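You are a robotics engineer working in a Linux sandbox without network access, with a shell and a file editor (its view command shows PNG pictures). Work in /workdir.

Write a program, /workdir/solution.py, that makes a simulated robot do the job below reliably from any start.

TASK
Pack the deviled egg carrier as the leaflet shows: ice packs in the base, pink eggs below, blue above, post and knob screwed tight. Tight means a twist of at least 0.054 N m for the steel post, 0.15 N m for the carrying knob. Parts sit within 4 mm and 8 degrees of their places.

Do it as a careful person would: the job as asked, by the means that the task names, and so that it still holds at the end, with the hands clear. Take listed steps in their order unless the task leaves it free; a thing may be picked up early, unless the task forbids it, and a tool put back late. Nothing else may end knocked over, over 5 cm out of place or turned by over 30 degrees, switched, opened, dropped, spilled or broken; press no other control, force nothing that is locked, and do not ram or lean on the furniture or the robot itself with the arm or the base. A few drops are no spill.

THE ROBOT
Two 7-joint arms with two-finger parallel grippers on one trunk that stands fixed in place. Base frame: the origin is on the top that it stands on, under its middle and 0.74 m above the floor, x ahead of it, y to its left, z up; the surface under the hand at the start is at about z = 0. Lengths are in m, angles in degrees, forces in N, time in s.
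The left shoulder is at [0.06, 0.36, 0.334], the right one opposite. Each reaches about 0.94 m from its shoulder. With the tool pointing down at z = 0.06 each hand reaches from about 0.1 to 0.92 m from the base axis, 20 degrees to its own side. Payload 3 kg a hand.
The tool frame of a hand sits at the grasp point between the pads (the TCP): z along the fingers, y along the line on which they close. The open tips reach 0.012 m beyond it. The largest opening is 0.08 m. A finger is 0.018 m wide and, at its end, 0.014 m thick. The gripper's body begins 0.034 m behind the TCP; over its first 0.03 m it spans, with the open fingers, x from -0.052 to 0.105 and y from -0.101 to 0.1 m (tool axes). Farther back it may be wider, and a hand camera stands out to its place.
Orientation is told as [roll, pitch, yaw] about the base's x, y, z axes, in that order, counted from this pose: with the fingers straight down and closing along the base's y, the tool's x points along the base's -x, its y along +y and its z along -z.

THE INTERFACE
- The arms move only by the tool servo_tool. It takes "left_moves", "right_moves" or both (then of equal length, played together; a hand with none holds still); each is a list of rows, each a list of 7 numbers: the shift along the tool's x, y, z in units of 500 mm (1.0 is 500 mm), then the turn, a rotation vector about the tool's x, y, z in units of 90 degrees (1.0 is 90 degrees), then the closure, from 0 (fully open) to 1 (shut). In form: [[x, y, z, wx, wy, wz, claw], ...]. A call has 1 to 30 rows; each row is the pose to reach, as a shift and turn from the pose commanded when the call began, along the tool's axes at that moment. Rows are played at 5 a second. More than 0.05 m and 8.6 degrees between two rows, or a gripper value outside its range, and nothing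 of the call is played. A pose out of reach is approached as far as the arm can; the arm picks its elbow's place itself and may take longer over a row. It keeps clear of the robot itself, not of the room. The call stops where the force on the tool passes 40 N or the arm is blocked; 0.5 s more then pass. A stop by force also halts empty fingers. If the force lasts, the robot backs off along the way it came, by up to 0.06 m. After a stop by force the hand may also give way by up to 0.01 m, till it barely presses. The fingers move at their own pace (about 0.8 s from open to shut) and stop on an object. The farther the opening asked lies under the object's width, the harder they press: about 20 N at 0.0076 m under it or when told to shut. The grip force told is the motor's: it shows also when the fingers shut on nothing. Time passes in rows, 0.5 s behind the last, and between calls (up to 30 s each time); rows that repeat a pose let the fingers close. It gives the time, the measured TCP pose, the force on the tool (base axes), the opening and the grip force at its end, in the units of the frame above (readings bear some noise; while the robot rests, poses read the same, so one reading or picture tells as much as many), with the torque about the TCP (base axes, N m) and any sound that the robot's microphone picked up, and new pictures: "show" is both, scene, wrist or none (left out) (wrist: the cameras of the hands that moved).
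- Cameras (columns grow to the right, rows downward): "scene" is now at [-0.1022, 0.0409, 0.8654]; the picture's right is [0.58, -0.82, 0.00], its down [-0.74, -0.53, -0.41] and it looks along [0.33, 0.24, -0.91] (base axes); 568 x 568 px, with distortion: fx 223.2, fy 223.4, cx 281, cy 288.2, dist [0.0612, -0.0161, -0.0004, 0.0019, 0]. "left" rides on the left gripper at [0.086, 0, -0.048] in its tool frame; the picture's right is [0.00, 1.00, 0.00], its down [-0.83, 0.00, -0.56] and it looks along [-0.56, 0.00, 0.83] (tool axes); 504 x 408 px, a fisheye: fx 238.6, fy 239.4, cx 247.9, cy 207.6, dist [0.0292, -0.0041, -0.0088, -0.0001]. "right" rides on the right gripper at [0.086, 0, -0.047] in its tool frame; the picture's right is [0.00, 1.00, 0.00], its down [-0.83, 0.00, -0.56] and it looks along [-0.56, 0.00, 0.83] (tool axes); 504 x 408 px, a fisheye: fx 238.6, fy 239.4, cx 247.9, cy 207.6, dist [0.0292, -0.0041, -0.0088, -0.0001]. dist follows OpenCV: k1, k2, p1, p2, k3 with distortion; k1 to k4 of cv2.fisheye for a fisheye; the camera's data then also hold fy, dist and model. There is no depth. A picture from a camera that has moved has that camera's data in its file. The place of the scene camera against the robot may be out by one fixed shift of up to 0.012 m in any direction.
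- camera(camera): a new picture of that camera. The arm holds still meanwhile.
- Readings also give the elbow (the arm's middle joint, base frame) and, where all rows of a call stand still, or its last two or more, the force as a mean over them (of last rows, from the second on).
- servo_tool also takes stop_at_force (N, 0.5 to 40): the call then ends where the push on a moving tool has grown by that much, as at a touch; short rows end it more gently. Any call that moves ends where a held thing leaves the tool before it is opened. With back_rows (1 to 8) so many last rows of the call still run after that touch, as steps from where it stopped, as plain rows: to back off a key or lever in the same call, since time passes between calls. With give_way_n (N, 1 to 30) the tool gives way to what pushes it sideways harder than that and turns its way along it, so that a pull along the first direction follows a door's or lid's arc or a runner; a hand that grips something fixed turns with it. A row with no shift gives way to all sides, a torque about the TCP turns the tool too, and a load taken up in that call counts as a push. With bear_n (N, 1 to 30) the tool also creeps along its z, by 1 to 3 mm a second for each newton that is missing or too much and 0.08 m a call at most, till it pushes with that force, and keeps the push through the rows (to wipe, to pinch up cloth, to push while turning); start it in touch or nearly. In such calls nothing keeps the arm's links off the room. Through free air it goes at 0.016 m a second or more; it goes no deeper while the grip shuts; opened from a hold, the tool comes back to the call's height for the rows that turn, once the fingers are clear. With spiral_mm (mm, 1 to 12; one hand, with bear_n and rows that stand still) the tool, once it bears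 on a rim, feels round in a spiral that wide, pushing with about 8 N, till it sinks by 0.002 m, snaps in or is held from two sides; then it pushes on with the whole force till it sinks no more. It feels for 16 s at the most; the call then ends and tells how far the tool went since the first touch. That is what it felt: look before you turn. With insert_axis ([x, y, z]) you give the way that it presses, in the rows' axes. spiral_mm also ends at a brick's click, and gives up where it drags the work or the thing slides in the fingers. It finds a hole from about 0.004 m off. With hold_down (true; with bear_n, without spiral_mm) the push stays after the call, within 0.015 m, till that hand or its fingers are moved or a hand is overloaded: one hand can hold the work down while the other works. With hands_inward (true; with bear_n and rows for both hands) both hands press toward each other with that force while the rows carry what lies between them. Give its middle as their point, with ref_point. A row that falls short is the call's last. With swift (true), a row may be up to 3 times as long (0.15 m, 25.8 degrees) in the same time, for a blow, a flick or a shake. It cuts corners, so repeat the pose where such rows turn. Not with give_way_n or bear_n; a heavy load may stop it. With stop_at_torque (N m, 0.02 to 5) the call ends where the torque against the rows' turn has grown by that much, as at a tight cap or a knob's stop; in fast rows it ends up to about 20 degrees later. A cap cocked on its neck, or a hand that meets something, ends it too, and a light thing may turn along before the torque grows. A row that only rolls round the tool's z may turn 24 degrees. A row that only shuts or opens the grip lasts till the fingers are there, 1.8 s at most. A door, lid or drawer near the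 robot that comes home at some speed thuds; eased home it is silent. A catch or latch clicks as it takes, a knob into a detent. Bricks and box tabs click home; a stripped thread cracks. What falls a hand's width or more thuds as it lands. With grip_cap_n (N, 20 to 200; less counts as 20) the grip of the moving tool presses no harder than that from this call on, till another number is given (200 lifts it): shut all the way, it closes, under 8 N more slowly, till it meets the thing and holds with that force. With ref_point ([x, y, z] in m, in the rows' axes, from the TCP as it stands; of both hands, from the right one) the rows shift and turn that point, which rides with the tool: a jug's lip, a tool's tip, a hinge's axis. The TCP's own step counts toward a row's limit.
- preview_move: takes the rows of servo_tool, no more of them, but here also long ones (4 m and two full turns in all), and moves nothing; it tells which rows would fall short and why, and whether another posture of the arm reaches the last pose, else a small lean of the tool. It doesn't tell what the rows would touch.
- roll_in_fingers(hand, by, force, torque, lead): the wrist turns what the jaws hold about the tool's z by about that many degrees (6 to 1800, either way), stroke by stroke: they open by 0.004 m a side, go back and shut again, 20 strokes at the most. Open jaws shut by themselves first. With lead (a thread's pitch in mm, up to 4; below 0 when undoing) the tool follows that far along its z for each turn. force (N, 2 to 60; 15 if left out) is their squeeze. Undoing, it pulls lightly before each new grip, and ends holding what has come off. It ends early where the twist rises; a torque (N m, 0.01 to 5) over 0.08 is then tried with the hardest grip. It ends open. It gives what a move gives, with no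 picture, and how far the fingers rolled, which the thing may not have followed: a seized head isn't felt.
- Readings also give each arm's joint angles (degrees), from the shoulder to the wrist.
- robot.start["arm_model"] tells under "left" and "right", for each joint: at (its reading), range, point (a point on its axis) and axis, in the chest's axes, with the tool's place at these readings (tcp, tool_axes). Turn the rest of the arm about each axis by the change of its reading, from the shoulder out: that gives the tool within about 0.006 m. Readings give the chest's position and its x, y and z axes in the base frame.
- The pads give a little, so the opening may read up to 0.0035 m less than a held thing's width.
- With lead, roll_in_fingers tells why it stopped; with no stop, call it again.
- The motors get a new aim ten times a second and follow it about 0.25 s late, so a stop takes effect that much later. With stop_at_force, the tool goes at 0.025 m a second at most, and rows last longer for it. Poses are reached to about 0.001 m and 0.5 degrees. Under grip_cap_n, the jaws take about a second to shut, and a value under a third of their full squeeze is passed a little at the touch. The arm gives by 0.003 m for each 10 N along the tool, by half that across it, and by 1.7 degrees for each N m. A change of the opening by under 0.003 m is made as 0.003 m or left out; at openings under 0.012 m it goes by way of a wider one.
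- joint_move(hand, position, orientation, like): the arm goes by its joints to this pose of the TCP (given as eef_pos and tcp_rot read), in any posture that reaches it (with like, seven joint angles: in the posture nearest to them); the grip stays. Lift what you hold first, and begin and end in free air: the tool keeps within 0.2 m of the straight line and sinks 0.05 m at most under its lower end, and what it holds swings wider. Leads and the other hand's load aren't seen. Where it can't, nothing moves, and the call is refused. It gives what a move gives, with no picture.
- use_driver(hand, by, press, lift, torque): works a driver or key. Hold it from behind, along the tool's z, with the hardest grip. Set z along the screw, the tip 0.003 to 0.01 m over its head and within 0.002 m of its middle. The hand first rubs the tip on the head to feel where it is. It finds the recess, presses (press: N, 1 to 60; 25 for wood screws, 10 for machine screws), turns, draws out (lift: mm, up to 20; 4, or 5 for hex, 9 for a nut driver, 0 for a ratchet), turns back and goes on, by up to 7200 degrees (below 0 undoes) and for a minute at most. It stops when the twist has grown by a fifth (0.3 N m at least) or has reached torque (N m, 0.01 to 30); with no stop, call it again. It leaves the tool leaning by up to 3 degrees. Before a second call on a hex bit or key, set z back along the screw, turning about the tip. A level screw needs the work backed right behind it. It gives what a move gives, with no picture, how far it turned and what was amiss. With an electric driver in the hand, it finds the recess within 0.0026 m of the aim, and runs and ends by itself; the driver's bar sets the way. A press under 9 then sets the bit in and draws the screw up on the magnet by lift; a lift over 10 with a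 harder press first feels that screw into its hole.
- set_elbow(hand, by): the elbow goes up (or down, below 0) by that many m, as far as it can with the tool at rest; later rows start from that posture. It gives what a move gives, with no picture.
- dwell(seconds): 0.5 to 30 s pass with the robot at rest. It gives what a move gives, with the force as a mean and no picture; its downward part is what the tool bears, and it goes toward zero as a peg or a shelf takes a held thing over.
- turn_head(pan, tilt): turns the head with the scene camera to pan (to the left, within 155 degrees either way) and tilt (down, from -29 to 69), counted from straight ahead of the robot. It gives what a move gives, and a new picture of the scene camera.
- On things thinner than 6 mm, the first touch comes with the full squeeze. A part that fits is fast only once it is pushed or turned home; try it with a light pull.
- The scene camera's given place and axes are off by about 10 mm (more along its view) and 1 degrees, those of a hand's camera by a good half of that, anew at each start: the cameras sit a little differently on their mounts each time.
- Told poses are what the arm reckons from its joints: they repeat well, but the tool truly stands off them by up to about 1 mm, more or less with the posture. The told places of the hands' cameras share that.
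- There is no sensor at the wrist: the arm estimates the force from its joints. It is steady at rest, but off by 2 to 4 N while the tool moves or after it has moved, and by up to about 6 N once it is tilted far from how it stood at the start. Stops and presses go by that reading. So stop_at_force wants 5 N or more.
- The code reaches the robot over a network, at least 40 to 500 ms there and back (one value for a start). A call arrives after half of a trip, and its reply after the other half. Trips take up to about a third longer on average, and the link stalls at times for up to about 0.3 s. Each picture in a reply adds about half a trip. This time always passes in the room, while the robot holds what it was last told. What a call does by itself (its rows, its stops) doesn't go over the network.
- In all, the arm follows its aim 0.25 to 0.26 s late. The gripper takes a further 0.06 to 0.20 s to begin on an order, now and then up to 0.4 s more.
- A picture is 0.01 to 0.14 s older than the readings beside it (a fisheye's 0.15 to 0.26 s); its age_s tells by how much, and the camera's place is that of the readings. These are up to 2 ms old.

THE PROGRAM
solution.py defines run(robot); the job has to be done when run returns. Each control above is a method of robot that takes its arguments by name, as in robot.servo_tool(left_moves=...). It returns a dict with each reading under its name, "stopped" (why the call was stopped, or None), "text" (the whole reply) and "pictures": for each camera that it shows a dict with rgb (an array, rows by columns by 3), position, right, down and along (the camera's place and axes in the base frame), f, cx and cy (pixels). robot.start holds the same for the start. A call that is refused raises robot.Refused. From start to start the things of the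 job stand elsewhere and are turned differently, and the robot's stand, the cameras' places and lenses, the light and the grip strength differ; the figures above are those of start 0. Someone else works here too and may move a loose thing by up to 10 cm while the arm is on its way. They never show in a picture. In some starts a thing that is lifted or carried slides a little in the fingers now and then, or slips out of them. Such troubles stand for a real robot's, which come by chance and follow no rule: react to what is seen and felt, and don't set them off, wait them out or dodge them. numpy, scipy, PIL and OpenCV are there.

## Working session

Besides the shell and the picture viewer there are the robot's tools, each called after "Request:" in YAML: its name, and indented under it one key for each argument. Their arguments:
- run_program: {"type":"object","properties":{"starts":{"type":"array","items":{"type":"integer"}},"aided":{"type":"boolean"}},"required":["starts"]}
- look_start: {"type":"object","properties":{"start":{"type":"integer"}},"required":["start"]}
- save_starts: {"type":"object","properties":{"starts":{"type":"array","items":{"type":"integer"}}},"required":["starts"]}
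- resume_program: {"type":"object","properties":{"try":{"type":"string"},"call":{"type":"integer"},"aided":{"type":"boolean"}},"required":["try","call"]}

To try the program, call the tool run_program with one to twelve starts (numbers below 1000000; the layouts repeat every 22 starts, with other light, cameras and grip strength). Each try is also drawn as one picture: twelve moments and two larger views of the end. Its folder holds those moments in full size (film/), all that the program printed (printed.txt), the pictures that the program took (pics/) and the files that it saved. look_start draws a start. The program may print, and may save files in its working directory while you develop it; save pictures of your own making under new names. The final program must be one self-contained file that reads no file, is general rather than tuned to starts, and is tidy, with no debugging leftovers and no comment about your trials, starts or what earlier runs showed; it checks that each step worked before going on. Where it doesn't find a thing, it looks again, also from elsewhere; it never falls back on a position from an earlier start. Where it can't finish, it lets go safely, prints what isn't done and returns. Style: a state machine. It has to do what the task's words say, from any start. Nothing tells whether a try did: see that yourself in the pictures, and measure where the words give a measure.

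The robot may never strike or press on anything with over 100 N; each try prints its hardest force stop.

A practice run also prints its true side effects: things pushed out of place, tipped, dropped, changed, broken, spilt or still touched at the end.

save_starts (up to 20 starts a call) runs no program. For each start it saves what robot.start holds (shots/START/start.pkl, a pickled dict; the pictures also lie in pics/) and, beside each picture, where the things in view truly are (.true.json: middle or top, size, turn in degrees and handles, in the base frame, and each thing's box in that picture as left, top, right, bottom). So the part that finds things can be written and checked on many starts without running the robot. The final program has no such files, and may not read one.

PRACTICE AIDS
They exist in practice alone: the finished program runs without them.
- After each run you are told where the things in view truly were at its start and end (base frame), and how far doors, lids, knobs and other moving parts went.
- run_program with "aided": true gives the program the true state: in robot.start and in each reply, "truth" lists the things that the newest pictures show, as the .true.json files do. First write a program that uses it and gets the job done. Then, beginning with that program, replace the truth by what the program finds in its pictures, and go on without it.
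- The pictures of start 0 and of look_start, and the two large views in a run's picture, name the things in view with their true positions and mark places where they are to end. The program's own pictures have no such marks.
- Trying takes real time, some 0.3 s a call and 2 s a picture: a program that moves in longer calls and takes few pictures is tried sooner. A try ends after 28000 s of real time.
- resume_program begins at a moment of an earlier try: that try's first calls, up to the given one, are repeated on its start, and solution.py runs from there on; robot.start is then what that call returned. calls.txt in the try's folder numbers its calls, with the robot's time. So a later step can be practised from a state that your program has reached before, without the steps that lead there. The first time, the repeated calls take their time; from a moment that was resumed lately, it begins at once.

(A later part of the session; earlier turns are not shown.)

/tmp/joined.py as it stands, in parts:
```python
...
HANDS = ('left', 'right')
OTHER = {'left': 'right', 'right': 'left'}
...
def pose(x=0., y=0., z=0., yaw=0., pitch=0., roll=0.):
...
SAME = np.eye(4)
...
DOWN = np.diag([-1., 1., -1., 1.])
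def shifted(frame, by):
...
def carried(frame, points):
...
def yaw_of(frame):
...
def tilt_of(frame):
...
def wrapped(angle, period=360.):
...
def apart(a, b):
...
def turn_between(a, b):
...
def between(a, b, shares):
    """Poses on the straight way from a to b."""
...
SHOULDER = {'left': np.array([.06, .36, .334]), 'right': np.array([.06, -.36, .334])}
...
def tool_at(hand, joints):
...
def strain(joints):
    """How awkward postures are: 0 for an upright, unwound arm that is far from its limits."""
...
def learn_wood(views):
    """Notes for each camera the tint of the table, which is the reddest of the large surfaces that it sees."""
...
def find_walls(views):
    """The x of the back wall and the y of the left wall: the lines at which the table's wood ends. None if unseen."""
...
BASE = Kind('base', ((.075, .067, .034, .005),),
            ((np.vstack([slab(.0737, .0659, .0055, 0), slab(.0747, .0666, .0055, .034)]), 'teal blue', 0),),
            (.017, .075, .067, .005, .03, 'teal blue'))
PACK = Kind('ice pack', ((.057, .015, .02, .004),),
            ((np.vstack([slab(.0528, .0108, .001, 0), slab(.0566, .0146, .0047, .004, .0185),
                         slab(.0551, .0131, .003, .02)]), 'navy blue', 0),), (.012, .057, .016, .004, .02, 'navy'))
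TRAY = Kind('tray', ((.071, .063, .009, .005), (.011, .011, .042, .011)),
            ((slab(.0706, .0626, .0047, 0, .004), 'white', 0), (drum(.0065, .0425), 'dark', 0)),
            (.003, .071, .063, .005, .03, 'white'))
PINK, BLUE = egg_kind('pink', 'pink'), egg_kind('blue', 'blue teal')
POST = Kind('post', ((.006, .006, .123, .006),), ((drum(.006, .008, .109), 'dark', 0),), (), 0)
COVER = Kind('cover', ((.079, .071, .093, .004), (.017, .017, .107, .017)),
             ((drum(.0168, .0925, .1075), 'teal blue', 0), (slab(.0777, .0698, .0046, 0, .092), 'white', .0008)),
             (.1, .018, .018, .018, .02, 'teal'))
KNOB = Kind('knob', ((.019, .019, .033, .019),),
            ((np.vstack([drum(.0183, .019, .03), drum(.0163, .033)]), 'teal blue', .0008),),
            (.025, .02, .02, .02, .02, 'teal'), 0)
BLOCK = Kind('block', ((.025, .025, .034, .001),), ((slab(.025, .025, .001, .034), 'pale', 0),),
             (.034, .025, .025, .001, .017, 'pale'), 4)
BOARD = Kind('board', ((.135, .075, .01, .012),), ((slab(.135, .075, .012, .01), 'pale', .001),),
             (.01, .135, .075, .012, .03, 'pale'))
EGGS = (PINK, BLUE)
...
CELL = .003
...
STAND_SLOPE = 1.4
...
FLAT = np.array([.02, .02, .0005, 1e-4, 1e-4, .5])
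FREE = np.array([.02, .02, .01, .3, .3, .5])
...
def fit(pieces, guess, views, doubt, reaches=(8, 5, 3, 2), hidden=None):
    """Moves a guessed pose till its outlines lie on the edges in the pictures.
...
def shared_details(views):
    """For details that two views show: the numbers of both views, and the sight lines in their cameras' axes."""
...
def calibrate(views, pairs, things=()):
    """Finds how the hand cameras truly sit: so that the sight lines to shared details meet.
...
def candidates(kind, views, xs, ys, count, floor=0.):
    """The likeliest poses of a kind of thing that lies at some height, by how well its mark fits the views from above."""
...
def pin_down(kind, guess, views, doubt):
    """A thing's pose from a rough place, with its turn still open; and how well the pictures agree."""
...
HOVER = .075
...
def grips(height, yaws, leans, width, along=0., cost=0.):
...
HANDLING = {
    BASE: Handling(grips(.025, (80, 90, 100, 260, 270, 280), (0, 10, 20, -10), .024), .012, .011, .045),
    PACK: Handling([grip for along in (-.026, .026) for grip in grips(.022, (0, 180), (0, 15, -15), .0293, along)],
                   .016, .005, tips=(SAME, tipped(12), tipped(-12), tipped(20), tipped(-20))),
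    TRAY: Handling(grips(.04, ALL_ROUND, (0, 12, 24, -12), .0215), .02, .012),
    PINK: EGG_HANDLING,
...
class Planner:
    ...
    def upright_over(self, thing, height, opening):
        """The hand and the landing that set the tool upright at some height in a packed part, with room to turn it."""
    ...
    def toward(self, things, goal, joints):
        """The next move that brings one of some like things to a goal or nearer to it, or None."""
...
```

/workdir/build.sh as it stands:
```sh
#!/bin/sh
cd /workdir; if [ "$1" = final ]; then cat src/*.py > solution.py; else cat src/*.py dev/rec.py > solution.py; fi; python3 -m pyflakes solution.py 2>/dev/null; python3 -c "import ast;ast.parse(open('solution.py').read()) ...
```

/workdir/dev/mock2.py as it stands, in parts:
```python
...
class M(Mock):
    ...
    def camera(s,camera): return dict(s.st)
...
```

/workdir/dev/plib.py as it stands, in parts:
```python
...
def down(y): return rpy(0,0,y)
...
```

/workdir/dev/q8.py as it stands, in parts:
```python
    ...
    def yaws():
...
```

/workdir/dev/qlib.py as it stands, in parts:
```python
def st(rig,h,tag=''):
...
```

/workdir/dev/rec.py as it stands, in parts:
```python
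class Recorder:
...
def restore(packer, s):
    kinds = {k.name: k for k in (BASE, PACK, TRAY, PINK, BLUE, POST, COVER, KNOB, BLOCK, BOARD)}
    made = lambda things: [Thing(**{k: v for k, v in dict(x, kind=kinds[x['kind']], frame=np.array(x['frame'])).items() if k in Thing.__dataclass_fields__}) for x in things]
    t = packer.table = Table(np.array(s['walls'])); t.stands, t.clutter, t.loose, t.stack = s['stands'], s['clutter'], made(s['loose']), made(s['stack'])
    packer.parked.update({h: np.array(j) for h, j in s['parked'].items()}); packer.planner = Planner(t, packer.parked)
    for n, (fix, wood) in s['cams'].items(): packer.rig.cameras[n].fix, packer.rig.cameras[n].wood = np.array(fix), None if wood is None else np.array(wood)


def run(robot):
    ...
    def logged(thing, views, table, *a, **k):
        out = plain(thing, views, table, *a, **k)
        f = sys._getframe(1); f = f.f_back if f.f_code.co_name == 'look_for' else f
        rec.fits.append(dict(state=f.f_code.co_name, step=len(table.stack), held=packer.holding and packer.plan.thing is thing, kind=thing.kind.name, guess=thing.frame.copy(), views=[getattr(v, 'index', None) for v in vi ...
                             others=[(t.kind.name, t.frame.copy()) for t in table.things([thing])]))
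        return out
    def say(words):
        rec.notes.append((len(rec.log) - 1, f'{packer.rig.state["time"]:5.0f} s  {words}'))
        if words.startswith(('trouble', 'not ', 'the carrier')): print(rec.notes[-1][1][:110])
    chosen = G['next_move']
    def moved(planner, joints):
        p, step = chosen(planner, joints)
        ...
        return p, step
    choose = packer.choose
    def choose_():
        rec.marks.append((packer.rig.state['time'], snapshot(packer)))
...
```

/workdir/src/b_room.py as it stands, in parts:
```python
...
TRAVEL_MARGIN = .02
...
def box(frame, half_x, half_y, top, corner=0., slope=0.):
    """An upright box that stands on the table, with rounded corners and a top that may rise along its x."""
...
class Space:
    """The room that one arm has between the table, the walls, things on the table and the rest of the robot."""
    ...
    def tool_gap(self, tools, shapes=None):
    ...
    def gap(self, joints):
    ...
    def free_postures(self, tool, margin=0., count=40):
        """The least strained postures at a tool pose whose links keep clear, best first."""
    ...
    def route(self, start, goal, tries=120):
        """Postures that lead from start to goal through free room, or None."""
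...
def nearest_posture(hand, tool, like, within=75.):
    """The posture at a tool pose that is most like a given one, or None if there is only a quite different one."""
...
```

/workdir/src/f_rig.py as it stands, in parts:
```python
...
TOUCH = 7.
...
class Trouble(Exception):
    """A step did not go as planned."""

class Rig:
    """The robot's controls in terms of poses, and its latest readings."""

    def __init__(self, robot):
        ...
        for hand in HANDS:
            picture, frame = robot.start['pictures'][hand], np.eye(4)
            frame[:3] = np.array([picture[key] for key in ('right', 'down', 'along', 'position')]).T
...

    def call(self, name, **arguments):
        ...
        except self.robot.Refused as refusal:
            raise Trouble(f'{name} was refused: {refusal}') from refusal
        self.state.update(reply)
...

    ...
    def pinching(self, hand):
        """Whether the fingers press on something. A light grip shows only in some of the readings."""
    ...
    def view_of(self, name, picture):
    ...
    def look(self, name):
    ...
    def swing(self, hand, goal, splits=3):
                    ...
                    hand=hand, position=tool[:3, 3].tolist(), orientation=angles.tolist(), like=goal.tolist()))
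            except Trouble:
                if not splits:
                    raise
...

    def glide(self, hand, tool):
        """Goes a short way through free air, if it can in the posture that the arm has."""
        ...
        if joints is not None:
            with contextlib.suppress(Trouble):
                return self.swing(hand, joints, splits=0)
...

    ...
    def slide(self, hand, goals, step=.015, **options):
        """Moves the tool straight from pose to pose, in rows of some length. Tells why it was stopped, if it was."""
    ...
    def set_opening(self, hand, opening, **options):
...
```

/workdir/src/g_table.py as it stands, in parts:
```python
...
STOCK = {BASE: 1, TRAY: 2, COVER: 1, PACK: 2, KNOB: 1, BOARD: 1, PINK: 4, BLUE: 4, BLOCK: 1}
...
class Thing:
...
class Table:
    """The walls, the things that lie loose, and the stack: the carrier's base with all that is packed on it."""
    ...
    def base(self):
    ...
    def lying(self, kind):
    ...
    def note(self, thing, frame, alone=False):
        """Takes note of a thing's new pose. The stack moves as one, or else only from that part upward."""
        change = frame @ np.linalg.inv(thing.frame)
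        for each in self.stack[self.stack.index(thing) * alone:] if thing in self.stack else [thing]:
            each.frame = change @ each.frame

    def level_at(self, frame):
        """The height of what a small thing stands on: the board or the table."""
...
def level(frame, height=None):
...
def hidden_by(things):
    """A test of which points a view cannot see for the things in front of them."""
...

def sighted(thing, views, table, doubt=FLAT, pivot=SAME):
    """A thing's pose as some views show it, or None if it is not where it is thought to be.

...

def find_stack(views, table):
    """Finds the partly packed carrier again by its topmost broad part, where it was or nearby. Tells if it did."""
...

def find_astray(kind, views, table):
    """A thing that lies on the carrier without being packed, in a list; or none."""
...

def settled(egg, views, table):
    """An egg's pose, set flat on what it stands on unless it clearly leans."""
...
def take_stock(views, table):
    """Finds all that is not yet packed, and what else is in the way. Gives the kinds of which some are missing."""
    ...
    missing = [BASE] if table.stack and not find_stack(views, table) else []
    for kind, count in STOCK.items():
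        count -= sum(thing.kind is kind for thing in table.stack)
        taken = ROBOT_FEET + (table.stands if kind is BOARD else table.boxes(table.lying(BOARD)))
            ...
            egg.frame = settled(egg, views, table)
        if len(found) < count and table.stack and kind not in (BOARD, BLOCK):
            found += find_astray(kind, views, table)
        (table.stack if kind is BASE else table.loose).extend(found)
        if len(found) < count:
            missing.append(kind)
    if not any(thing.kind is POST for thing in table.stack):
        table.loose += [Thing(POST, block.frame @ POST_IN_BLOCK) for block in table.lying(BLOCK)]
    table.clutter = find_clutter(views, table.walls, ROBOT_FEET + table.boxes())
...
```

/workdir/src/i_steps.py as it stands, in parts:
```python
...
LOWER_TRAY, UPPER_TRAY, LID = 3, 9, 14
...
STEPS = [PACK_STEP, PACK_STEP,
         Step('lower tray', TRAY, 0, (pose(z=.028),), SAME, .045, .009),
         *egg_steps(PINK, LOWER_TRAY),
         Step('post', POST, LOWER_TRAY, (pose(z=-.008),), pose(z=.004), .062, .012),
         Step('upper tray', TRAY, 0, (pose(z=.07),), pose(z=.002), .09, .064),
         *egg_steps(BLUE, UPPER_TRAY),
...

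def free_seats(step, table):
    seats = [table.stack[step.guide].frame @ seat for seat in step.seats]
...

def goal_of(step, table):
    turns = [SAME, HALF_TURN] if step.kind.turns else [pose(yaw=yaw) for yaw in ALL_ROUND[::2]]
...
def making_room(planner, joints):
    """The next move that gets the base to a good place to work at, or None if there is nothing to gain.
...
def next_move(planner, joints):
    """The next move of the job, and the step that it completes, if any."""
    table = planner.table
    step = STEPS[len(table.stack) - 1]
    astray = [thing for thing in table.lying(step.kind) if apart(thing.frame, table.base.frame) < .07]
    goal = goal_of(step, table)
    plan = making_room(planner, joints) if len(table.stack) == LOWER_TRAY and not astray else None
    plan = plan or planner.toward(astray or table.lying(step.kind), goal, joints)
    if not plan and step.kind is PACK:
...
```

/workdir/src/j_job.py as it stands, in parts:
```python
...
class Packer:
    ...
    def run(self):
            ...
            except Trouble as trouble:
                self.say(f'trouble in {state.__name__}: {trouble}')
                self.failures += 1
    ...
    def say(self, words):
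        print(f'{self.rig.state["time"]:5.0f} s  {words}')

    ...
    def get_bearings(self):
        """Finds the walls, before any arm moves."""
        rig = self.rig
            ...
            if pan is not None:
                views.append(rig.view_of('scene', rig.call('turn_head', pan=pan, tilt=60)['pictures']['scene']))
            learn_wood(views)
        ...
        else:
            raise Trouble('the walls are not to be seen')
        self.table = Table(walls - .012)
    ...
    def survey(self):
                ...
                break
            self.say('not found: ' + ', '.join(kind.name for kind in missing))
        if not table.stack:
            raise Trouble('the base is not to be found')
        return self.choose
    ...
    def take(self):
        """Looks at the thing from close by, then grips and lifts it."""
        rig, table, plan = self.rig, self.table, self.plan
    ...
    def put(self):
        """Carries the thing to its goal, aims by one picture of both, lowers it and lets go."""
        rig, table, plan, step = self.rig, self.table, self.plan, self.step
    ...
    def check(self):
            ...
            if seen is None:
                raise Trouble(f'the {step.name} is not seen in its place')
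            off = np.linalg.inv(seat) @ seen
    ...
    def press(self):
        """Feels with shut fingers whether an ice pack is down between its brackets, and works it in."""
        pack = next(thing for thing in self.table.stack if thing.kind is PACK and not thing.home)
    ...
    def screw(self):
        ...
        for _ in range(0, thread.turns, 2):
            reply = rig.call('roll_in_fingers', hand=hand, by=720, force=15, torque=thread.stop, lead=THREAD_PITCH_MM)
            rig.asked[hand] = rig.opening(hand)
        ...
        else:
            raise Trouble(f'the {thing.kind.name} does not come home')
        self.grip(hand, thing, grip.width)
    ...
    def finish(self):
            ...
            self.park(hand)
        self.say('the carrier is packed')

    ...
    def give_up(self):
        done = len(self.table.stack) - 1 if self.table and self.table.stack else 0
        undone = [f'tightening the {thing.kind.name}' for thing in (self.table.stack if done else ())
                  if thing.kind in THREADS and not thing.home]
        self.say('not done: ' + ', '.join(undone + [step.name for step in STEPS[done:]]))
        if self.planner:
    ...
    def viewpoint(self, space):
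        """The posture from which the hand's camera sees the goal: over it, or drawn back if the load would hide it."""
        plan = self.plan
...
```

```bash
cd /workdir && cat > src/j_work.py <<'E'


# ---------------------------------------------------------------------------------------------------------------------
# Going about, looking and handling
# ---------------------------------------------------------------------------------------------------------------------

PARKING = {'left': (.42, .33, .6), 'right': (.42, -.5, .6)}
# The survey's views: x, share of the way across an arm's strip of the table, turn, lean and distance of the camera.
SURVEY = ((.2, 1, 0, 32, .4), (.42, 1, -70, 15, .36), (.36, .5, -150, 15, .4),
          (.2, 0, -60, 30, .38), (.42, 0, 70, 15, .36), (.5, .5, 0, 0, .36))
# Changes to a view that is out of reach, the least first: x, y, turn, lean, distance.
VIEW_CHANGES = np.array(sorted(itertools.product((0, .05, .1), (0, -.05, -.1), (0, 25, -25, 50, -50), (0, -12, 12), (0, .05)),
                               key=lambda change: np.abs(change) @ (20, 20, 1 / 25, 1 / 12, 20)))
EGG_SQUEEZES = (.003, .003, .004, .005)
SEATED = .0018
IN_HAND = np.array([.003, .0015, .003, .005, .06, .04])


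class Worker:
    """The skills that the steps of the job are made of."""

    def __init__(self, robot):
        self.rig = Rig(robot)
        self.table = self.planner = None
        self.parked = {}
        self.plan = self.taken_at = None  # the move at hand, and where its thing was gripped while that is held
        self.rounds = 0

    # Going about -----------------------------------------------------------------------------------------------------

    def free_space(self, hand, blanket=False):
        """The room for an empty hand. Under a blanket, all of the table counts as taken."""
        walls = self.table.walls
        boxes = [box(pose(.45, .3), .35, 1.2, .14), box(pose(walls[0] - .1, .3), .1, 1.2, .14, slope=STAND_SLOPE)]
        return Space(hand, walls, self.table.boxes() + (boxes if blanket or not self.table.stack else []),
                     self.rig.joints(OTHER[hand]), self.rig.opening(hand))

    def loaded_space(self):
        plan = self.plan
        return self.planner.loaded_space(plan.hand, plan.thing, np.linalg.inv(plan.grip.tool), plan.grip.width)

    def travel(self, hand, joints, space):
        if np.abs(self.rig.joints(hand) - joints).max() < 2:
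            return
        way = space.route(self.rig.joints(hand), joints)
        if way is None:
            raise Setback(f'the {hand} arm finds no free way')
        for stop in way:
            self.rig.swing(hand, stop)

    def park(self, hand):
        if np.abs(self.rig.joints(hand) - self.parked[hand]).max() > 8:
            self.travel(hand, self.parked[hand], self.free_space(hand))

    def reach(self, hand, joints, opening):
        self.park(OTHER[hand])
        if abs(self.rig.opening(hand) - opening) > .002:
            self.rig.set_opening(hand, opening)
        self.travel(hand, joints, self.free_space(hand))

    # Looking ---------------------------------------------------------------------------------------------------------

    def view_from(self, space, target, heading, lean, distance, changes=VIEW_CHANGES):
        """A view of a point from about that side, in a list; or none if the arm does not get there."""
        rig, hand = self.rig, space.hand
        for dx, dy, more_turn, more_lean, farther in changes:
            tool = rig.aim(hand, target + (dx, dy, 0), heading + more_turn, lean + more_lean, distance + farther)
            options = space.free_postures(tool, .01) if space.tool_gap(tool[None])[0] > .01 else []
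            options = [joints for joints in options if strain(joints) < 1.6]
            if options:
                with contextlib.suppress(Setback):
                    self.travel(hand, min(options, key=lambda each: strain(each) + np.abs(each - rig.joints(hand)).max() / 200), space)
                    return [rig.look(hand)]
        return []

    def look_round(self):
        """Views of the whole table from above. Each round takes them from other sides."""
        views, (shift, swerve) = [], ((0, 0), (-.05, 60), (.05, -60))[self.rounds % 3]
        self.rounds += 1
        for hand, near, far, side in (('left', .2, self.table.walls[1] - .22, 1), ('right', .1, -.24, -1)):
            self.park(OTHER[hand])
            space = self.free_space(hand, blanket=True)
            for x, share, turn, lean, distance in SURVEY:
                target = np.array([x + shift, near + share * (far - near), 0])
                heading = np.degrees(np.arctan2(*(target - SHOULDER[hand])[1::-1])) + side * turn + swerve
                views += self.view_from(space, target, heading, lean, distance)
        return views

    def circle(self, hand, frame, lean=-18, distance=.3, count=2):
        """Close views of a box-like thing from beyond its corners, opposite ones first."""
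        self.park(OTHER[hand])
        if self.rig.opening(hand) < .06:
            self.rig.set_opening(hand, .07)
        space, views = self.free_space(hand), []
        facing = yaw_of(self.rig.tool(hand) @ DOWN)
        heading = facing + wrapped(yaw_of(frame) + 45 - facing, 90)
        changes = VIEW_CHANGES[~VIEW_CHANGES[:, :2].any(1)] * (1, 1, .4, .6, 1)
        for turn in (0, 180, 90, 270):
            if len(views) < count:
                views += self.view_from(space, frame[:3, 3] + (0, 0, .03), heading + turn, lean, distance, changes)
        return views

    def look_for(self, thing, views, doubt=FLAT, yaws=(0,)):
        """Takes note of where some views show a thing, and gives the change from where it was thought to be."""
        frame = sighted(thing, views, self.table, doubt, yaws=yaws)
        if frame is None:
            raise Trouble(f'the {thing.kind.name} is not where it was')
        return self.table.note(thing, frame)

    def in_hand(self, view):
        """The held thing's pose in the tool's frame as a view shows it, or None.

        The camera tells a height less well than the arm did at the grip, so only a clear slip along it counts.
        """
        plan, tool = self.plan, self.rig.tool(self.plan.hand)
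        self.table.note(plan.thing, tool @ np.linalg.inv(plan.grip.tool))
        pivot = pose(*plan.grip.tool[:3, 3], yaw_of(plan.grip.tool @ pose(yaw=90)) - 90)
        doubt = IN_HAND * (1, 1, 1, 1, 1, 1 if plan.thing.kind.turns else .001)
        held = sighted(plan.thing, [view], self.table, doubt, pivot)
        if held is not None and abs((np.linalg.inv(plan.thing.frame @ pivot) @ held @ pivot)[2, 3]) < .005:
            held = sighted(plan.thing, [view], self.table, doubt * (1, 1, .1, 1, 1, 1), pivot)
        return None if held is None else np.linalg.inv(tool) @ held

    # Handling --------------------------------------------------------------------------------------------------------

    def feel_to(self, hand, tool):
        """Moves the tool to a pose or till it touches something, and gives how far it stayed from that pose.

        The arm's own friction can pass for a touch, so a stop only counts once a further try gets no nearer.
        """
        left = np.linalg.norm((self.rig.tool(hand) - tool)[:3, 3])
        for attempt in range(4):
            near = between(tool, self.rig.tool(hand), [min(1., .006 / max(left, 1e-6))])[0]
            stopped = self.rig.slide(hand, [near, tool], step=(.015, .0021), stop_at_force=TOUCH)
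            left, before = np.linalg.norm((self.rig.tool(hand) - tool)[:3, 3]), left
            if not stopped or left < .004 or (attempt and left > before - .001):
                break
        return left

    def approach(self, hand, tool):
        self.rig.glide(hand, tool @ pose(z=-.035))
        if self.feel_to(hand, tool) > .004:
            raise (Trouble if self.rig.state['stopped'] else Setback)('the fingers did not get down to the grip')

    def grip(self, hand, thing, width):
        """Closes the fingers: firmly on a hard thing, and on an egg only till they press lightly."""
        if thing.kind in EGGS:
            held = any(self.pinch(hand, width - squeeze) for squeeze in EGG_SQUEEZES)
        else:
            self.rig.set_opening(hand, 0.)
            held = abs(self.rig.opening(hand) - width) < .004
        if not held:
            raise Trouble(f'the fingers did not close on the {thing.kind.name}')

    def pinch(self, hand, opening):
        """Closes the fingers in one go from free air, since small steps overshoot. Tells if they press on something."""
        rig = self.rig
        if rig.opening(hand) < opening + .008:
            rig.set_opening(hand, opening + .013)
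        rig.set_opening(hand, opening)
        for _ in range(4):
            rig.call('dwell', seconds=.5)
            if rig.opening(hand) > opening - .003:
                break
        rig.asked[hand] = min(opening, rig.opening(hand) + .0005)
        return rig.opening(hand) < opening + .0008 and rig.pinching(hand)

    def check_hold(self):
        rig, plan = self.rig, self.plan
        if plan.thing.kind in EGGS:
            held = rig.pinching(plan.hand) or self.in_hand(rig.look(plan.hand)) is not None
        else:
            held = abs(rig.opening(plan.hand) - plan.grip.width) < .004
        if not held:
            self.taken_at = None
            raise Trouble(f'the {plan.thing.kind.name} has slipped out of the fingers')

    def lift(self, height):
        top = shifted(self.rig.tool(self.plan.hand), (0, 0, height))
        for _ in range(2):
            stopped = self.rig.slide(self.plan.hand, [top], step=.01)
            self.check_hold()
            if not stopped:
                return
        raise Trouble(f'the lift was stopped: {stopped}')

    def lower(self, tool, rise, slack):
        """Lowers the held thing till the tool is at a pose, feeling round for the way in if it catches on an edge."""
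        rig, hand, thing = self.rig, self.plan.hand, self.plan.thing
        fitted = thing.kind not in (*EGGS, PACK)
        rig.slide(hand, [shifted(tool, (0, 0, rise))])
        ring = [radius * np.array([np.cos(turn), np.sin(turn), 0]) for radius, phase in ((.0011, 0), (.0022, 30))
                for turn in np.radians(np.array([0, 180, 60, 240, 120, 300]) + phase)]
        for offset in [np.zeros(3)] + ring * fitted:
            if offset.any():
                height = rig.tool(hand)[2, 3] - tool[2, 3] + .004
                rig.slide(hand, [shifted(rig.tool(hand), (0, 0, .004)), shifted(tool, offset + (0, 0, height))])
            self.feel_to(hand, shifted(tool, offset - (0, 0, .003 * fitted)))
            if rig.tool(hand)[2, 3] - tool[2, 3] < slack:
                return
            self.check_hold()
        raise Trouble(f'the {thing.kind.name} does not go down into its place')

    def work_in(self, hand, height, twist):
        """Bears down lightly and circles, so that a part that has caught on an edge drops. Tells if the tool is down."""
        rig, middle = self.rig, self.rig.tool(hand)
        for radius in (.002, .0035, .005):
            middle[2, 3] = rig.tool(hand)[2, 3]
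            rounds = [shifted(middle, radius * np.array([np.cos(turn), np.sin(turn), 0]))
                      for turn in np.linspace(0, 6 * np.pi, 25)]
            for tool, swing in zip(rounds, np.sin(np.linspace(0, 4 * np.pi, 25)) * twist * radius / .002):
                tool[:3, :3] = pose(yaw=swing)[:3, :3] @ tool[:3, :3]
            rig.slide(hand, rounds + [middle] * 3, bear_n=3, insert_axis=(-middle[2, :3]).tolist())
            if rig.tool(hand)[2, 3] - height < SEATED:
                return True
        return False

    def turn(self, hand, degrees, **options):
        """Turns what the fingers hold clockwise about the tool's axis."""
        self.rig.slide(hand, [self.rig.tool(hand) @ pose(yaw=degrees)], **options)

    def let_go(self, hand, opening):
        self.rig.set_opening(hand, opening)
        self.taken_at = None
        tool = self.rig.tool(hand)
        self.rig.slide(hand, [tool @ pose(z=-.03)], step=.01)
        self.rig.glide(hand, tool @ pose(z=-HOVER))

    def put_back(self):
        """Sets the held thing down where it was taken."""
        rig, plan, tool = self.rig, self.plan, self.taken_at
        hand, handling = plan.hand, HANDLING[plan.thing.kind]
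        self.check_hold()
        for landing in (plan.put, plan.take):
            here, clear = rig.tool(hand), tool_at(hand, landing.raised)
            if apart(here, clear) < .02 and here[2, 3] < clear[2, 3] - .005:
                rig.slide(hand, [shifted(here, (0, 0, clear[2, 3] - here[2, 3]))], step=.01)
        self.travel(hand, plan.take.raised, self.loaded_space())
        rig.slide(hand, [shifted(tool, (0, 0, handling.rise))])
        self.feel_to(hand, tool)
        self.table.note(plan.thing, tool @ np.linalg.inv(plan.grip.tool))
        self.let_go(hand, plan.grip.width + handling.release)

    def draw_back(self):
        """Opens and raises a hand that is down among the things."""
        rig = self.rig
        for hand in HANDS:
            if self.free_space(hand).tool_gap(rig.tool(hand)[None])[0] < TRAVEL_MARGIN:
                rig.set_opening(hand, rig.opening(hand) + .01)
                rig.slide(hand, [rig.tool(hand) @ pose(z=-.04)], stop_at_force=2 * TOUCH)
E
rm src/j_job.py; cat > src/k_job.py <<'E'


# ---------------------------------------------------------------------------------------------------------------------
# The state machine
# ---------------------------------------------------------------------------------------------------------------------

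TRIES = 7
MOVES = 24
FINGER_TIP = .012
THREAD_PITCH_MM = 1.25
SQUARE = 1.5
SKEWS = (0, 7, -7, 14, -14)


@dataclass(frozen=True)
class Thread:
    turns: int    # full turns after which it must have come home
    stop: float   # the twist in N m at which the running-in ends
    extra: float  # the further turn that makes it tight


THREADS = {POST: Thread(8, .1, 30), KNOB: Thread(12, .2, 60)}


class Packer(Worker):
    """Each state is a method that returns the next state. Trouble in any of them leads to a recovery."""

    def __init__(self, robot):
        super().__init__(robot)
        self.step = None
        self.tuned = False
        self.failures = self.moves = 0  # since the job last got on

    def run(self):
        state = self.get_bearings
        while state:
            try:
                state = state()
            except Trouble as trouble:
                self.say(f'trouble in {state.__name__}: {trouble}')
                state = self.after_trouble(state, trouble)

    def after_trouble(self, state, trouble):
        self.failures += 1
        if state in (self.take, self.put):
            self.planner.shunned.append((self.plan.hand, (self.plan.take if state == self.take else self.plan.put).tool))
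        if state == self.give_up:
            return None
        if self.failures >= TRIES or not self.planner:
            return self.give_up
        return self.retry if isinstance(trouble, Setback) and self.tuned and self.failures % 2 else self.recover

    def say(self, words):
        print(f'{self.rig.state["time"]:5.0f} s  {words}')

    def got_on(self, words):
        self.say(words)
        self.failures = self.moves = 0
        self.planner.shunned.clear()

    def pack(self, thing, step):
        self.table.loose.remove(thing)
        self.table.stack.append(thing)
        self.got_on(f'{step.name} is in place')

    # Finding ---------------------------------------------------------------------------------------------------------

    def get_bearings(self):
        """Finds the walls, before any arm moves."""
        rig = self.rig
        views = [rig.view_of(hand, rig.state['pictures'][hand]) for hand in HANDS]
        for pan in (None, 35, 0, 65):
            if pan is not None:
                views.append(rig.view_of('scene', rig.call('turn_head', pan=pan, tilt=60)['pictures']['scene']))
            learn_wood(views)
            walls = find_walls(views)
            if walls is not None:
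                break
        else:
            raise Trouble('the walls are not to be seen')
        self.table = Table(walls - .012)
        for hand in HANDS:
            self.parked[hand] = Space(hand, self.table.walls, []).free_postures(pose(*PARKING[hand]) @ DOWN, .01)[0]
        self.planner = Planner(self.table, self.parked)
        return self.survey

    def survey(self):
        """Looks over the table with both hand cameras, and again from other sides while a part is missing."""
        table, views = self.table, []
        for _ in range(2):
            views += self.look_round()
            if not self.tuned:
                self.tune(views)
            missing, step = take_stock(views, table), next_step(table)
            if step and step.kind in missing and BASE not in missing:
                missing = [] if find_astray(step.kind, views, table, free_seats(step, table)[0][2, 3]) else missing
            if not missing:
                break
            self.say('not found: ' + ', '.join(kind.name for kind in missing))
        if BASE in missing:
            raise Trouble('the base is not to be found')
        return self.choose

    def tune(self, views):
        """Learns how the hand cameras sit: from the survey's views, then also from close ones of base and trays."""
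        table = self.table
        calibrate(views, shared_details(views))
        learn_wood(views)
        walls = find_walls(views)
        table.walls = table.walls if walls is None else walls
        take_stock(views, table)
        if table.stack:
            things = [table.base, *table.lying(TRAY)]
            for hand in HANDS[::-1]:
                nearest = min(things, key=lambda thing: abs(np.hypot(*(thing.frame[:3, 3] - SHOULDER[hand])[:2]) - .45))
                views = views + self.circle(hand, nearest.frame, lean=0, distance=.22, count=3)
            calibrate(views, shared_details(views), things)
            self.tuned = True

    def choose(self):
        """Picks what is to be done next."""
        table, step = self.table, next_step(self.table)
        self.moves += 1
        if self.moves > MOVES:
            return self.give_up
        if table.stack[-1].kind in THREADS and not table.stack[-1].home:
            return self.screw
        if not step:
            return self.finish
        for thing in table.lying(step.kind):
            if sits(thing, step, table, strict=self.failures < 2):
                self.pack(thing, step)
                return self.choose
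        if step.kind is COVER and not table.stack[UPPER_TRAY].home:
            return self.square_up
        self.plan, self.step = next_move(self.planner, {hand: self.rig.joints(hand) for hand in HANDS})
        if self.plan is None:
            raise Trouble(f'no way is found to bring the {step.name} to its place')
        if self.step and step.kind is TRAY and any(thing.kind is PACK and not thing.home for thing in table.stack):
            return self.press
        return self.take

    # Moving a thing --------------------------------------------------------------------------------------------------

    def take(self):
        """Looks at the thing from close by, then grips and lifts it."""
        rig, table, plan = self.rig, self.table, self.plan
        hand, thing, handling = plan.hand, plan.thing, HANDLING[plan.thing.kind]
        self.reach(hand, plan.take.hover, plan.grip.width + handling.play)
        seen = min(table.lying(BLOCK), key=lambda block: apart(block.frame, thing.frame)) if thing.kind is POST else thing
        change = self.look_for(seen, [rig.look(hand)], FLAT if tilt_of(seen.frame) < 1 else FREE / 4)
        if seen is not thing:
            table.note(thing, change @ thing.frame)
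        tool = change @ plan.take.tool
        if apart(tool, plan.take.tool) > .006 or turn_between(tool, plan.take.tool) > 12:
            return self.choose
        self.approach(hand, tool)
        self.grip(hand, thing, plan.grip.width)
        self.taken_at = tool
        self.lift(self.step.rise if self.step and astray(thing, table) else handling.rise)
        return self.put

    def put(self):
        """Carries the thing to its goal, aims by one picture of both, lowers it and lets go."""
        rig, table, plan, step = self.rig, self.table, self.plan, self.step
        hand, thing, space = plan.hand, plan.thing, self.loaded_space()
        self.travel(hand, self.viewpoint(space), space)
        self.check_hold()
        view, planned = rig.look(hand), np.linalg.inv(plan.grip.tool)
        in_tool, aim = self.in_hand(view), plan.put.tool @ planned
        if step:
            aim = self.look_for_guide(view) @ aim
        self.travel(hand, plan.put.raised, space)
        tool = aim @ np.linalg.inv(planned if in_tool is None else in_tool)
        self.lower(tool, plan.goal.rise, step.slack if step else .006)
        if step and step.kind in (TRAY, COVER) and len(table.stack) != UPPER_TRAY:
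            self.work_in(hand, tool[2, 3], 1.5)
        if step and step.kind is KNOB:
            self.turn(hand, 90, bear_n=5)
        table.note(thing, aim)
        self.let_go(hand, plan.grip.width + HANDLING[thing.kind].release)
        if step:
            return self.check
        table.note(thing, level(aim, 0.))
        self.look_for(thing, [rig.look(hand)])
        self.say(f'{thing.kind.name} is set down elsewhere')
        return self.choose

    def viewpoint(self, space):
        """The posture from which the hand's camera sees the goal: over it, or drawn back if the load would hide it."""
        plan = self.plan
        if self.step and plan.thing.kind in (TRAY, COVER):
            over = tool_at(plan.hand, plan.put.raised)
            for back, up in itertools.product((.11, .08, .05), (.02, .06)):
                tool = shifted(over, pose(yaw=yaw_of(over))[:3, :3] @ (-back, 0, up))
                joints = nearest_posture(plan.hand, tool, plan.put.raised)
                if joints is not None and space.gap(joints) > .01:
                    return joints
        return plan.put.raised

    def look_for_guide(self, view):
        """How the part that the held thing goes on has moved. A view past a broad load only half counts."""
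        guide = self.table.stack[self.step.guide]
        was = guide.frame
        if self.step.kind is COVER and sighted(guide, [view], self.table) is None:
            return SAME
        self.look_for(guide, [view])
        if self.step.kind in (TRAY, COVER) and apart(was, guide.frame) < .004 and turn_between(was, guide.frame) < 2.5:
            self.table.note(guide, between(was, guide.frame, [.5])[0])
        return guide.frame @ np.linalg.inv(was)

    def check(self):
        """Looks whether the thing that was let go sits in its place: a broad or doubtful one from further sides too."""
        table, step, thing, hand = self.table, self.step, self.plan.thing, self.plan.hand
        if thing.kind in THREADS:
            thing.frame = nearest_seat(thing, step, table)
            self.pack(thing, step)
            return self.choose
        views = [self.rig.look(hand)]
        if thing.kind in (TRAY, COVER) or not (self.look_at_seat(views) and sits(thing, step, table, strict=True)):
            if not self.look_at_seat(views + self.circle(hand, table.base.frame, *(5, .22) * (thing.kind in EGGS))):
                raise Trouble(f'the {step.name} is not seen in its place')
        if not sits(thing, step, table, strict=self.failures < 2):
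            raise Setback(f'the {step.name} does not sit right')
        return self.choose

    def look_at_seat(self, views):
        """Takes note of how the thing that was let go lies on the carrier. Tells if it is seen."""
        table, step, thing = self.table, self.step, self.plan.thing
        thing.frame = nearest_seat(thing, step, table)
        thing.frame = self.look_for(table.stack[step.guide], views) @ thing.frame
        seen = sighted(thing, views, table, FREE / 4, yaws=SKEWS if thing.kind is TRAY else (0,))
        if seen is not None:
            thing.frame = seen
        return seen is not None

    # Work on the carrier ---------------------------------------------------------------------------------------------

    def press(self):
        """Feels with shut fingers whether an ice pack is down between its brackets, and works it in."""
        pack = next(thing for thing in self.table.stack if thing.kind is PACK and not thing.home)
        hand, landing = self.planner.upright_over(pack, PACK.tiers[0][2] + FINGER_TIP, 0.)
        self.reach(hand, landing.hover, 0.)
        tool = self.look_for(self.table.base, [self.rig.look(hand)]) @ landing.tool
        self.rig.glide(hand, tool @ pose(z=-.025))
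        self.feel_to(hand, tool @ pose(z=.002))
        pack.home = self.work_in(hand, tool[2, 3], 0.)
        self.let_go(hand, 0.)
        if not pack.home:
            raise Setback('an ice pack stays caught on an edge')
        return self.choose

    def square_up(self):
        """Looks how the upper tray lies over the base, and turns it square so that the cover goes over both."""
        table, tray, grip = self.table, self.table.stack[UPPER_TRAY], HANDLING[TRAY].grips[0]
        opening = grip.width + HANDLING[TRAY].release
        hand, landing = self.planner.upright_over(tray, grip.tool[2, 3] + .004, opening)
        views = self.circle(hand, table.base.frame)
        change = self.look_for(table.base, views, yaws=SKEWS[:3])
        seen = sighted(tray, views, table, yaws=SKEWS)
        if seen is None:
            raise Trouble('the upper tray is not seen')
        table.note(tray, pose(*tray.frame[:3, 3], yaw_of(seen)), alone=True)
        skew = wrapped(yaw_of(seen) - yaw_of(table.base.frame), 180)
        tray.home = abs(skew) < SQUARE * (1 + self.moves / 6)
        if not tray.home:
            self.reach(hand, landing.hover, opening)
            self.approach(hand, change @ landing.tool)
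            self.grip(hand, tray, grip.width)
            self.turn(hand, skew)
            self.let_go(hand, opening)
            table.note(tray, tray.frame @ pose(yaw=-skew), alone=True)
        return self.choose

    def screw(self):
        """Runs the post or the knob in till it stops at once when tried again, then turns it tight."""
        rig, table, thing = self.rig, self.table, self.table.stack[-1]
        thread, handling = THREADS[thing.kind], HANDLING[thing.kind]
        grip = handling.grips[0]
        opening = grip.width + handling.play
        hand, landing = self.planner.upright_over(thing, grip.tool[2, 3] + .004, opening)
        self.reach(hand, landing.hover, opening)
        guide = table.stack[STEPS[len(table.stack) - 2].guide]
        tool = self.look_for(guide, [rig.look(hand)]) @ landing.tool
        self.approach(hand, tool)
        rig.set_opening(hand, 0.)
        if abs(rig.opening(hand) - grip.width) > .004:
            table.stack.remove(thing)
            raise Trouble(f'the {thing.kind.name} does not stand on its thread')
        turned = 0.
        while turned < 360 * thread.turns:
            reply = rig.call('roll_in_fingers', hand=hand, by=720, force=15, torque=thread.stop, lead=THREAD_PITCH_MM)
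            turned += max(reply['fingers rolled'], 90)
            tool[:3, 3] = rig.tool(hand)[:3, 3]
            rig.set_opening(hand, opening)
            rig.swing(hand, nearest_posture(hand, tool, landing.hover, 180))
            if reply['stopped'] and reply['fingers rolled'] < 30:
                break
        else:
            raise Trouble(f'the {thing.kind.name} does not come home')
        self.grip(hand, thing, grip.width)
        self.turn(hand, thread.extra, bear_n=8)
        self.let_go(hand, opening)
        thing.home = True
        self.got_on(f'{thing.kind.name} is tight')
        self.look_for(guide, [rig.look(hand)], yaws=SKEWS)
        return self.choose

    # Ending ----------------------------------------------------------------------------------------------------------

    def finish(self):
        """Looks whether the knob has come down on the cover, and takes the hands away."""
        table, knob = self.table, self.table.stack[-1]
        views = self.circle(min(HANDS, key=lambda hand: self.rig.tool(hand)[2, 3]), table.base.frame)
        self.look_for(table.base, views, yaws=SKEWS)
        seen = sighted(knob, views, table, FREE / 4)
        if seen is None or seen[2, 3] > knob.frame[2, 3] + TOLERANCE:
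            knob.home = False
            raise Setback('the knob is not seen down on the cover')
        for hand in HANDS:
            self.park(hand)
        self.say('the carrier is packed')

    def retry(self):
        """Puts back what is held and draws the hands clear."""
        if self.taken_at is not None:
            self.put_back()
        self.draw_back()
        return self.choose

    def recover(self):
        """The same, but then looks at the table afresh."""
        self.retry()
        for tray in self.table.stack[UPPER_TRAY:UPPER_TRAY + 1]:
            tray.home = False
        return self.survey

    def give_up(self):
        stack = self.table.stack if self.table else []
        undone = [f'tightening the {thing.kind.name}' for thing in stack if thing.kind in THREADS and not thing.home]
        self.say('not done: ' + ', '.join(undone + [step.name for step in STEPS[max(len(stack) - 1, 0):]]))
        if self.planner:
            self.retry()
            for hand in HANDS:
                self.park(hand)


def run(robot):
    Packer(robot).run()
E
python3 - <<'E'
def sub(path, old, new, count=1):
    s=open(path).read(); assert s.count(old)>=1, (path, old); open(path,'w').write(s.replace(old,new,count))
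sub('src/f_rig.py','''class Rig:''','''class Setback(Trouble):
    """Trouble that leaves no doubt about where the things are."""


class Rig:''')
sub('src/f_rig.py',"raise Trouble(f'{name} was refused","raise Setback(f'{name} was refused")
sub('src/f_rig.py',"            except Trouble:\n                if not splits","            except Setback:\n                if not splits")
sub('src/f_rig.py',"contextlib.suppress(Trouble)","contextlib.suppress(Setback)")
G='src/g_table.py'
sub(G,'''        """Takes note of a thing's new pose. The stack moves as one, or else only from that part upward."""''',
'''        """Takes note of a thing's new pose and gives the change. The stack moves as one, or from that part upward."""''')
sub(G,'''            each.frame = change @ each.frame
''','''            each.frame = change @ each.frame
        return change
''')
s=open(G).read()
a=s.index('def sighted('); b=s.index('def find_stack')
s=s[:a]+'''def sighted(thing, views, table, doubt=FLAT, pivot=SAME, yaws=(0,)):
    """A thing's pose as some views show it, or None if it is not where it is thought to be, turned by one of some yaws.

    The doubt is counted along the axes of a pivot, which is a pose in the thing's frame.
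    """
    back, hidden = np.linalg.inv(pivot), hidden_by(table.things([thing]))
    pieces = [(carried(back, points), look, roughness) for points, look, roughness in thing.kind.outlines]
    trials = [fit(pieces, thing.frame @ pose(yaw=yaw) @ pivot, views, doubt, hidden=hidden) for yaw in yaws]
    frame, agreement, count = max(trials, key=lambda trial: trial[1])
    return frame @ back if agreement > .35 and count > 10 else None


'''+s[b:]
a=s.index('def find_astray('); b=s.index('def settled')
s=s[:a]+'''def find_astray(kind, views, table, floor):
    """Finds a thing that lies on the carrier at about some height without being packed. Tells if it did."""
    xs, ys = (np.arange(each - .09, each + .09, CELL) for each in table.base.frame[:2, 3])
    for guess, _ in candidates(kind, views, xs, ys, 6, floor):
        if not any(thing.kind is kind and np.linalg.norm((thing.frame - guess)[:3, 3]) < .025 for thing in table.things()):
            frame, agreement = pin_down(kind, guess, views, FREE / 2)
            if agreement > .45 and apart(frame, guess) < .015:
                table.loose.append(Thing(kind, frame))
                return True
    return False


'''+s[b:]
s=s.replace('''        if len(found) < count and table.stack and kind not in (BOARD, BLOCK):
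            found += find_astray(kind, views, table)
''','')
s=s.replace('''        if len(found) < count:
            missing.append(kind)
    if not any(thing.kind is POST for thing in table.stack):
        table.loose +=''','''        if len(found) < count and (kind not in (BOARD, BLOCK) or post_is_loose):
            missing.append(kind)
    if post_is_loose:
        table.loose +=''')
s=s.replace('''    for kind, count in STOCK.items():
        count -=''','''    post_is_loose = not any(thing.kind is POST for thing in table.stack)
    for kind, count in STOCK.items():
        count -=''')
open(G,'w').write(s)
I='src/i_steps.py'
sub(I,'''def free_seats(step, table):''','''TOLERANCE = .004
# How far a part may be from its seat: sideways, in height, turned and tilted. Ice packs are pressed home later,
# and the upper tray is turned square later.
LEEWAY = {PACK: (.012, .016, 10, 30), TRAY: (TOLERANCE, TOLERANCE, 180, 4), COVER: (TOLERANCE, TOLERANCE, 8, 4),
          PINK: (TOLERANCE, TOLERANCE, 8, 8), BLUE: (TOLERANCE, TOLERANCE, 8, 8)}


def next_step(table):
    return STEPS[len(table.stack) - 1] if 0 < len(table.stack) <= len(STEPS) else None


def free_seats(step, table):''')
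sub(I,'''def goal_of(''','''def nearest_seat(thing, step, table):
    return min(free_seats(step, table), key=lambda seat: apart(seat, thing.frame))


def astray(thing, table):
    return apart(thing.frame, table.base.frame) < .07


def sits(thing, step, table, strict):
    """Whether a thing lies on its seat; if strict, with a quarter of the leeway to spare."""
    off = np.linalg.inv(nearest_seat(thing, step, table)) @ thing.frame
    errors = np.hypot(*off[:2, 3]), abs(off[2, 3]), abs(wrapped(yaw_of(off), 180)), tilt_of(off)
    return thing.kind in LEEWAY and bool(np.all(errors < np.multiply(LEEWAY[thing.kind], .75 if strict else 1)))


def goal_of(''')
sub(I,'''    step = STEPS[len(table.stack) - 1]
    astray = [thing for thing in table.lying(step.kind) if apart(thing.frame, table.base.frame) < .07]
    goal = goal_of(step, table)
    plan = making_room(planner, joints) if len(table.stack) == LOWER_TRAY and not astray else None
    plan = plan or planner.toward(astray or table.lying(step.kind), goal, joints)''','''    step = next_step(table)
    strays = [thing for thing in table.lying(step.kind) if astray(thing, table)]
    goal = goal_of(step, table)
    plan = making_room(planner, joints) if len(table.stack) == LOWER_TRAY and not strays else None
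    plan = plan or planner.toward(strays or table.lying(step.kind), goal, joints)''')
sub('src/k_job.py','''    def pack(self, thing, step):
        self.table.loose.remove(thing)
''','''    def pack(self, thing, step):
        seat = nearest_seat(thing, step, self.table)
        skew = wrapped(yaw_of(thing.frame) - yaw_of(seat), 180) if len(self.table.stack) == UPPER_TRAY else 0
        thing.frame = seat @ pose(yaw=skew)
        self.table.loose.remove(thing)
''')
sub('src/k_job.py','''            thing.frame = nearest_seat(thing, step, table)
            self.pack(thing, step)''','''            self.pack(thing, step)''')
R='dev/rec.py'
sub(R,"held=packer.holding and packer.plan.thing is thing","held=packer.taken_at is not None and packer.plan.thing is thing")
sub(R,"    packer.parked.update(","    packer.tuned = True; packer.parked.update(")
sub(R,"    chosen = G['next_move']","""    sat = G['sits']
    def sits_(thing, step, table, strict):
        out = sat(thing, step, table, strict); off = np.linalg.inv(nearest_seat(thing, step, table)) @ thing.frame
        if sys._getframe(1).f_code.co_name == 'check': say(f'   off by {(off[:3, 3] * 1000).round(1)} mm, turned {wrapped(yaw_of(off), 180):.1f}, tilted {tilt_of(off):.1f} {out}')
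        return out
    G['sits'] = sits_
    chosen = G['next_move']""")
sub(R,"f = f.f_back if f.f_code.co_name == 'look_for' else f","f = f.f_back if f.f_code.co_name == 'look_for' else f")
E
./build.sh; cat dev/mock2.py | cut -c1-220
```

```text
2227 solution.py
"""Kinematic mock of the whole job: perception is stubbed, the fingers stop at the planned width."""
import sys; sys.path.insert(0,'/workdir/dev')
import mod
from t_plan import *
from mock import Mock
class M(Mock):
    packer=None
    def camera(s,camera): return dict(s.st)
    def dwell(s,seconds): return dict(s.st)
    def servo_tool(s,left_moves=None,right_moves=None,**k):
        h='left' if left_moves else 'right'; rows=left_moves or right_moves; assert len(rows)<=30; q=np.array(s.st[h+'_joint angles']); T0=tool_at(h,q); last=np.zeros(7)
        for r in np.array(rows):
            assert np.linalg.norm(r[:3]-last[:3])*.5<=.05 and np.linalg.norm(r[3:6]-last[3:6])*90<=(24 if not r[3:5].any() else 8.6) and 0<=r[6]<=1; last=r
            D=np.eye(4); D[:3,3]=r[:3]*.5; D[:3,:3]=Rotation.from_rotvec(r[3:6]*np.pi/2).as_matrix(); n=nearest_posture(h,T0@D,q)
            if n is None: print('   servo out of reach'); break
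            q=n
        s.put(h,q); w=(1-r[6])*.08; p=s.packer; wd=p.plan.grip.width if p.plan else 0; egg=p.plan and p.plan.thing.kind in EGGS
        top=p.table.stack[-1] if p.table.stack else None
        if top and top.kind in THREADS and top not in p.tight: wd=HANDLING[top.kind].grips[0].width; egg=False
        s.st[h+'_gripper_width']=w+.001 if egg else max(w,wd); s.st[h+'_grip_force']=max(0,(wd-w)*550); s.n+=1
        return dict(s.st,stopped=None)
    def roll_in_fingers(s,hand,**k): return dict(s.st,stopped='the twist at the wrist rose')
def fake_stock(views,table):
    if not table.stack: w=world(N); table.stands,table.clutter,table.stack,table.loose,table.walls=w.stands,w.clutter,w.stack,w.loose,w.walls
    return []
class V:
    def aim(s): pass
mod.take_stock=fake_stock; mod.calibrate=lambda v:999; mod.learn_wood=lambda v:None; mod.find_walls=lambda v:world(N).walls
mod.sighted=lambda thing,*a,**k:thing.frame.copy(); mod.Rig.view_of=lambda *a:V()
if __name__=='__main__':
  for N in map(int,sys.argv[1:]):
    t=time.time(); m=M(N); m.st['stopped']=None; p=m.packer=Packer(m); out=[]; p.say=lambda w:out.append(w); p.run()
    print(N,'calls',m.n,'sim',m.st['time'],'cpu',round(time.time()-t),[w for w in out if w.startswith(('trouble','not ','the carrier'))][:4],flush=True)
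```

```bash
cd /workdir && export OMP_NUM_THREADS=1 && python3 - <<'E'
s=open('dev/mock2.py').read()
a=s.index("        top=p.table.stack[-1]"); b=s.index("    def roll_in_fingers")
s=s[:a]+'''        names=[f.name for f in traceback.extract_stack()]
        if 'screw' in names: wd=HANDLING[p.table.stack[-1].kind].grips[0].width; egg=False
        if 'square_up' in names: wd=.0215; egg=False
        if 'press' in names: wd=0; egg=False
        s.st[h+'_gripper_width']=w if egg else max(w,wd); s.st[h+'_grip_force']=max(0,(wd-w)*550); s.n+=1
        if dice.random()<FAULT and 'stop_at_force' not in k: s.st[h+'_gripper_width']=0.
        return dict(s.st,stopped=None)
'''+s[b:]
s=s.replace("stopped='the twist at the wrist rose')","stopped='the twist at the wrist rose',**{'fingers rolled':dice.choice([1.,400.])})")
s=s.replace("import mod\n","import mod,traceback,os\nimport numpy as np\ndice=np.random.default_rng(1); FAULT=float(os.environ.get('FAULT',0))\n")
s=s.replace("mod.calibrate=lambda v:999;","mod.calibrate=lambda *a:999; mod.shared_details=lambda v:0;")
s=s.replace("mod.sighted=lambda thing,*a,**k:thing.frame.copy();","mod.sighted=lambda thing,*a,**k:None if dice.random()<FAULT*3 else thing.frame@pose(yaw=dice.normal()*(2 if thing.kind is TRAY else .1));")
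s=s.replace("[:4],flush","[:30],flush")
open('dev/mock2.py','w').write(s)
E
(FAULT=.02 python3 dev/mock2.py 1 4 > /tmp/m2.txt 2>&1 &) ; python3 dev/mock2.py 0 13 18 2>&1 | tail -20 | cut -c1-900; while pgrep -f mock2.py >/dev/null; do sleep 2; done; tail -20 /tmp/m2.txt | cut -c1-1800
```

```text
0 calls 344 sim 605.6 cpu 35 ['the carrier is packed']
13 calls 363 sim 631.5 cpu 36 ['the carrier is packed']
18 calls 311 sim 540.6 cpu 32 ['the carrier is packed']
1 calls 433 sim 808.8 cpu 42 ['trouble in put: the base is not where it was', 'trouble in take: the blue egg is not where it was', 'trouble in survey: the right arm finds no free way', 'trouble in survey: the right arm finds no free way', 'trouble in take: the blue egg is not where it was', 'trouble in screw: the cover is not where it was', 'the carrier is packed']
4 calls 352 sim 648.9 cpu 30 ['trouble in put: the knob is not where it was', 'the carrier is packed']
```

```bash
cd /workdir && export OMP_NUM_THREADS=1 && cat > /tmp/t4.py <<'E'
import os; os.environ['FAULT']='.02'
import sys; sys.path.insert(0,'/workdir/dev')
import mock2,mod,traceback
from mock2 import *
mock2.N=1
old=Space.route
def route(s,a,b,**k):
    r=old(s,a,b,**k)
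    if r is None and any(f.name=='travel' for f in traceback.extract_stack()):
        print([f.name for f in traceback.extract_stack()][-5:],s.hand,a.round(),np.round(b),tool_at(s.hand,a)[:3,3],'gaps',s.gap(np.array([a,b])))
    return r
Space.route=route
m=M(1); m.st['stopped']=None; p=m.packer=Packer(m); p.say=lambda w:print(w) if w.startswith('trou') else 0; p.run()
E
python3 /tmp/t4.py | cut -c1-260
```

```text
trouble in put: the base is not where it was
trouble in take: the blue egg is not where it was
['survey', 'look_round', 'park', 'travel', 'route'] right [67. 68. -5. 41.  3. 86. -6.] [-20. -26.  -1. 105.  -0. 101. -21.] [0.381 0.313 0.102] gaps [0.04 0.04]
trouble in survey: the right arm finds no free way
['survey', 'look_round', 'park', 'travel', 'route'] right [67. 68. -5. 41.  3. 86. -6.] [-20. -26.  -1. 105.  -0. 101. -21.] [0.381 0.313 0.102] gaps [0.04 0.04]
trouble in survey: the right arm finds no free way
trouble in take: the blue egg is not where it was
trouble in screw: the cover is not where it was
```

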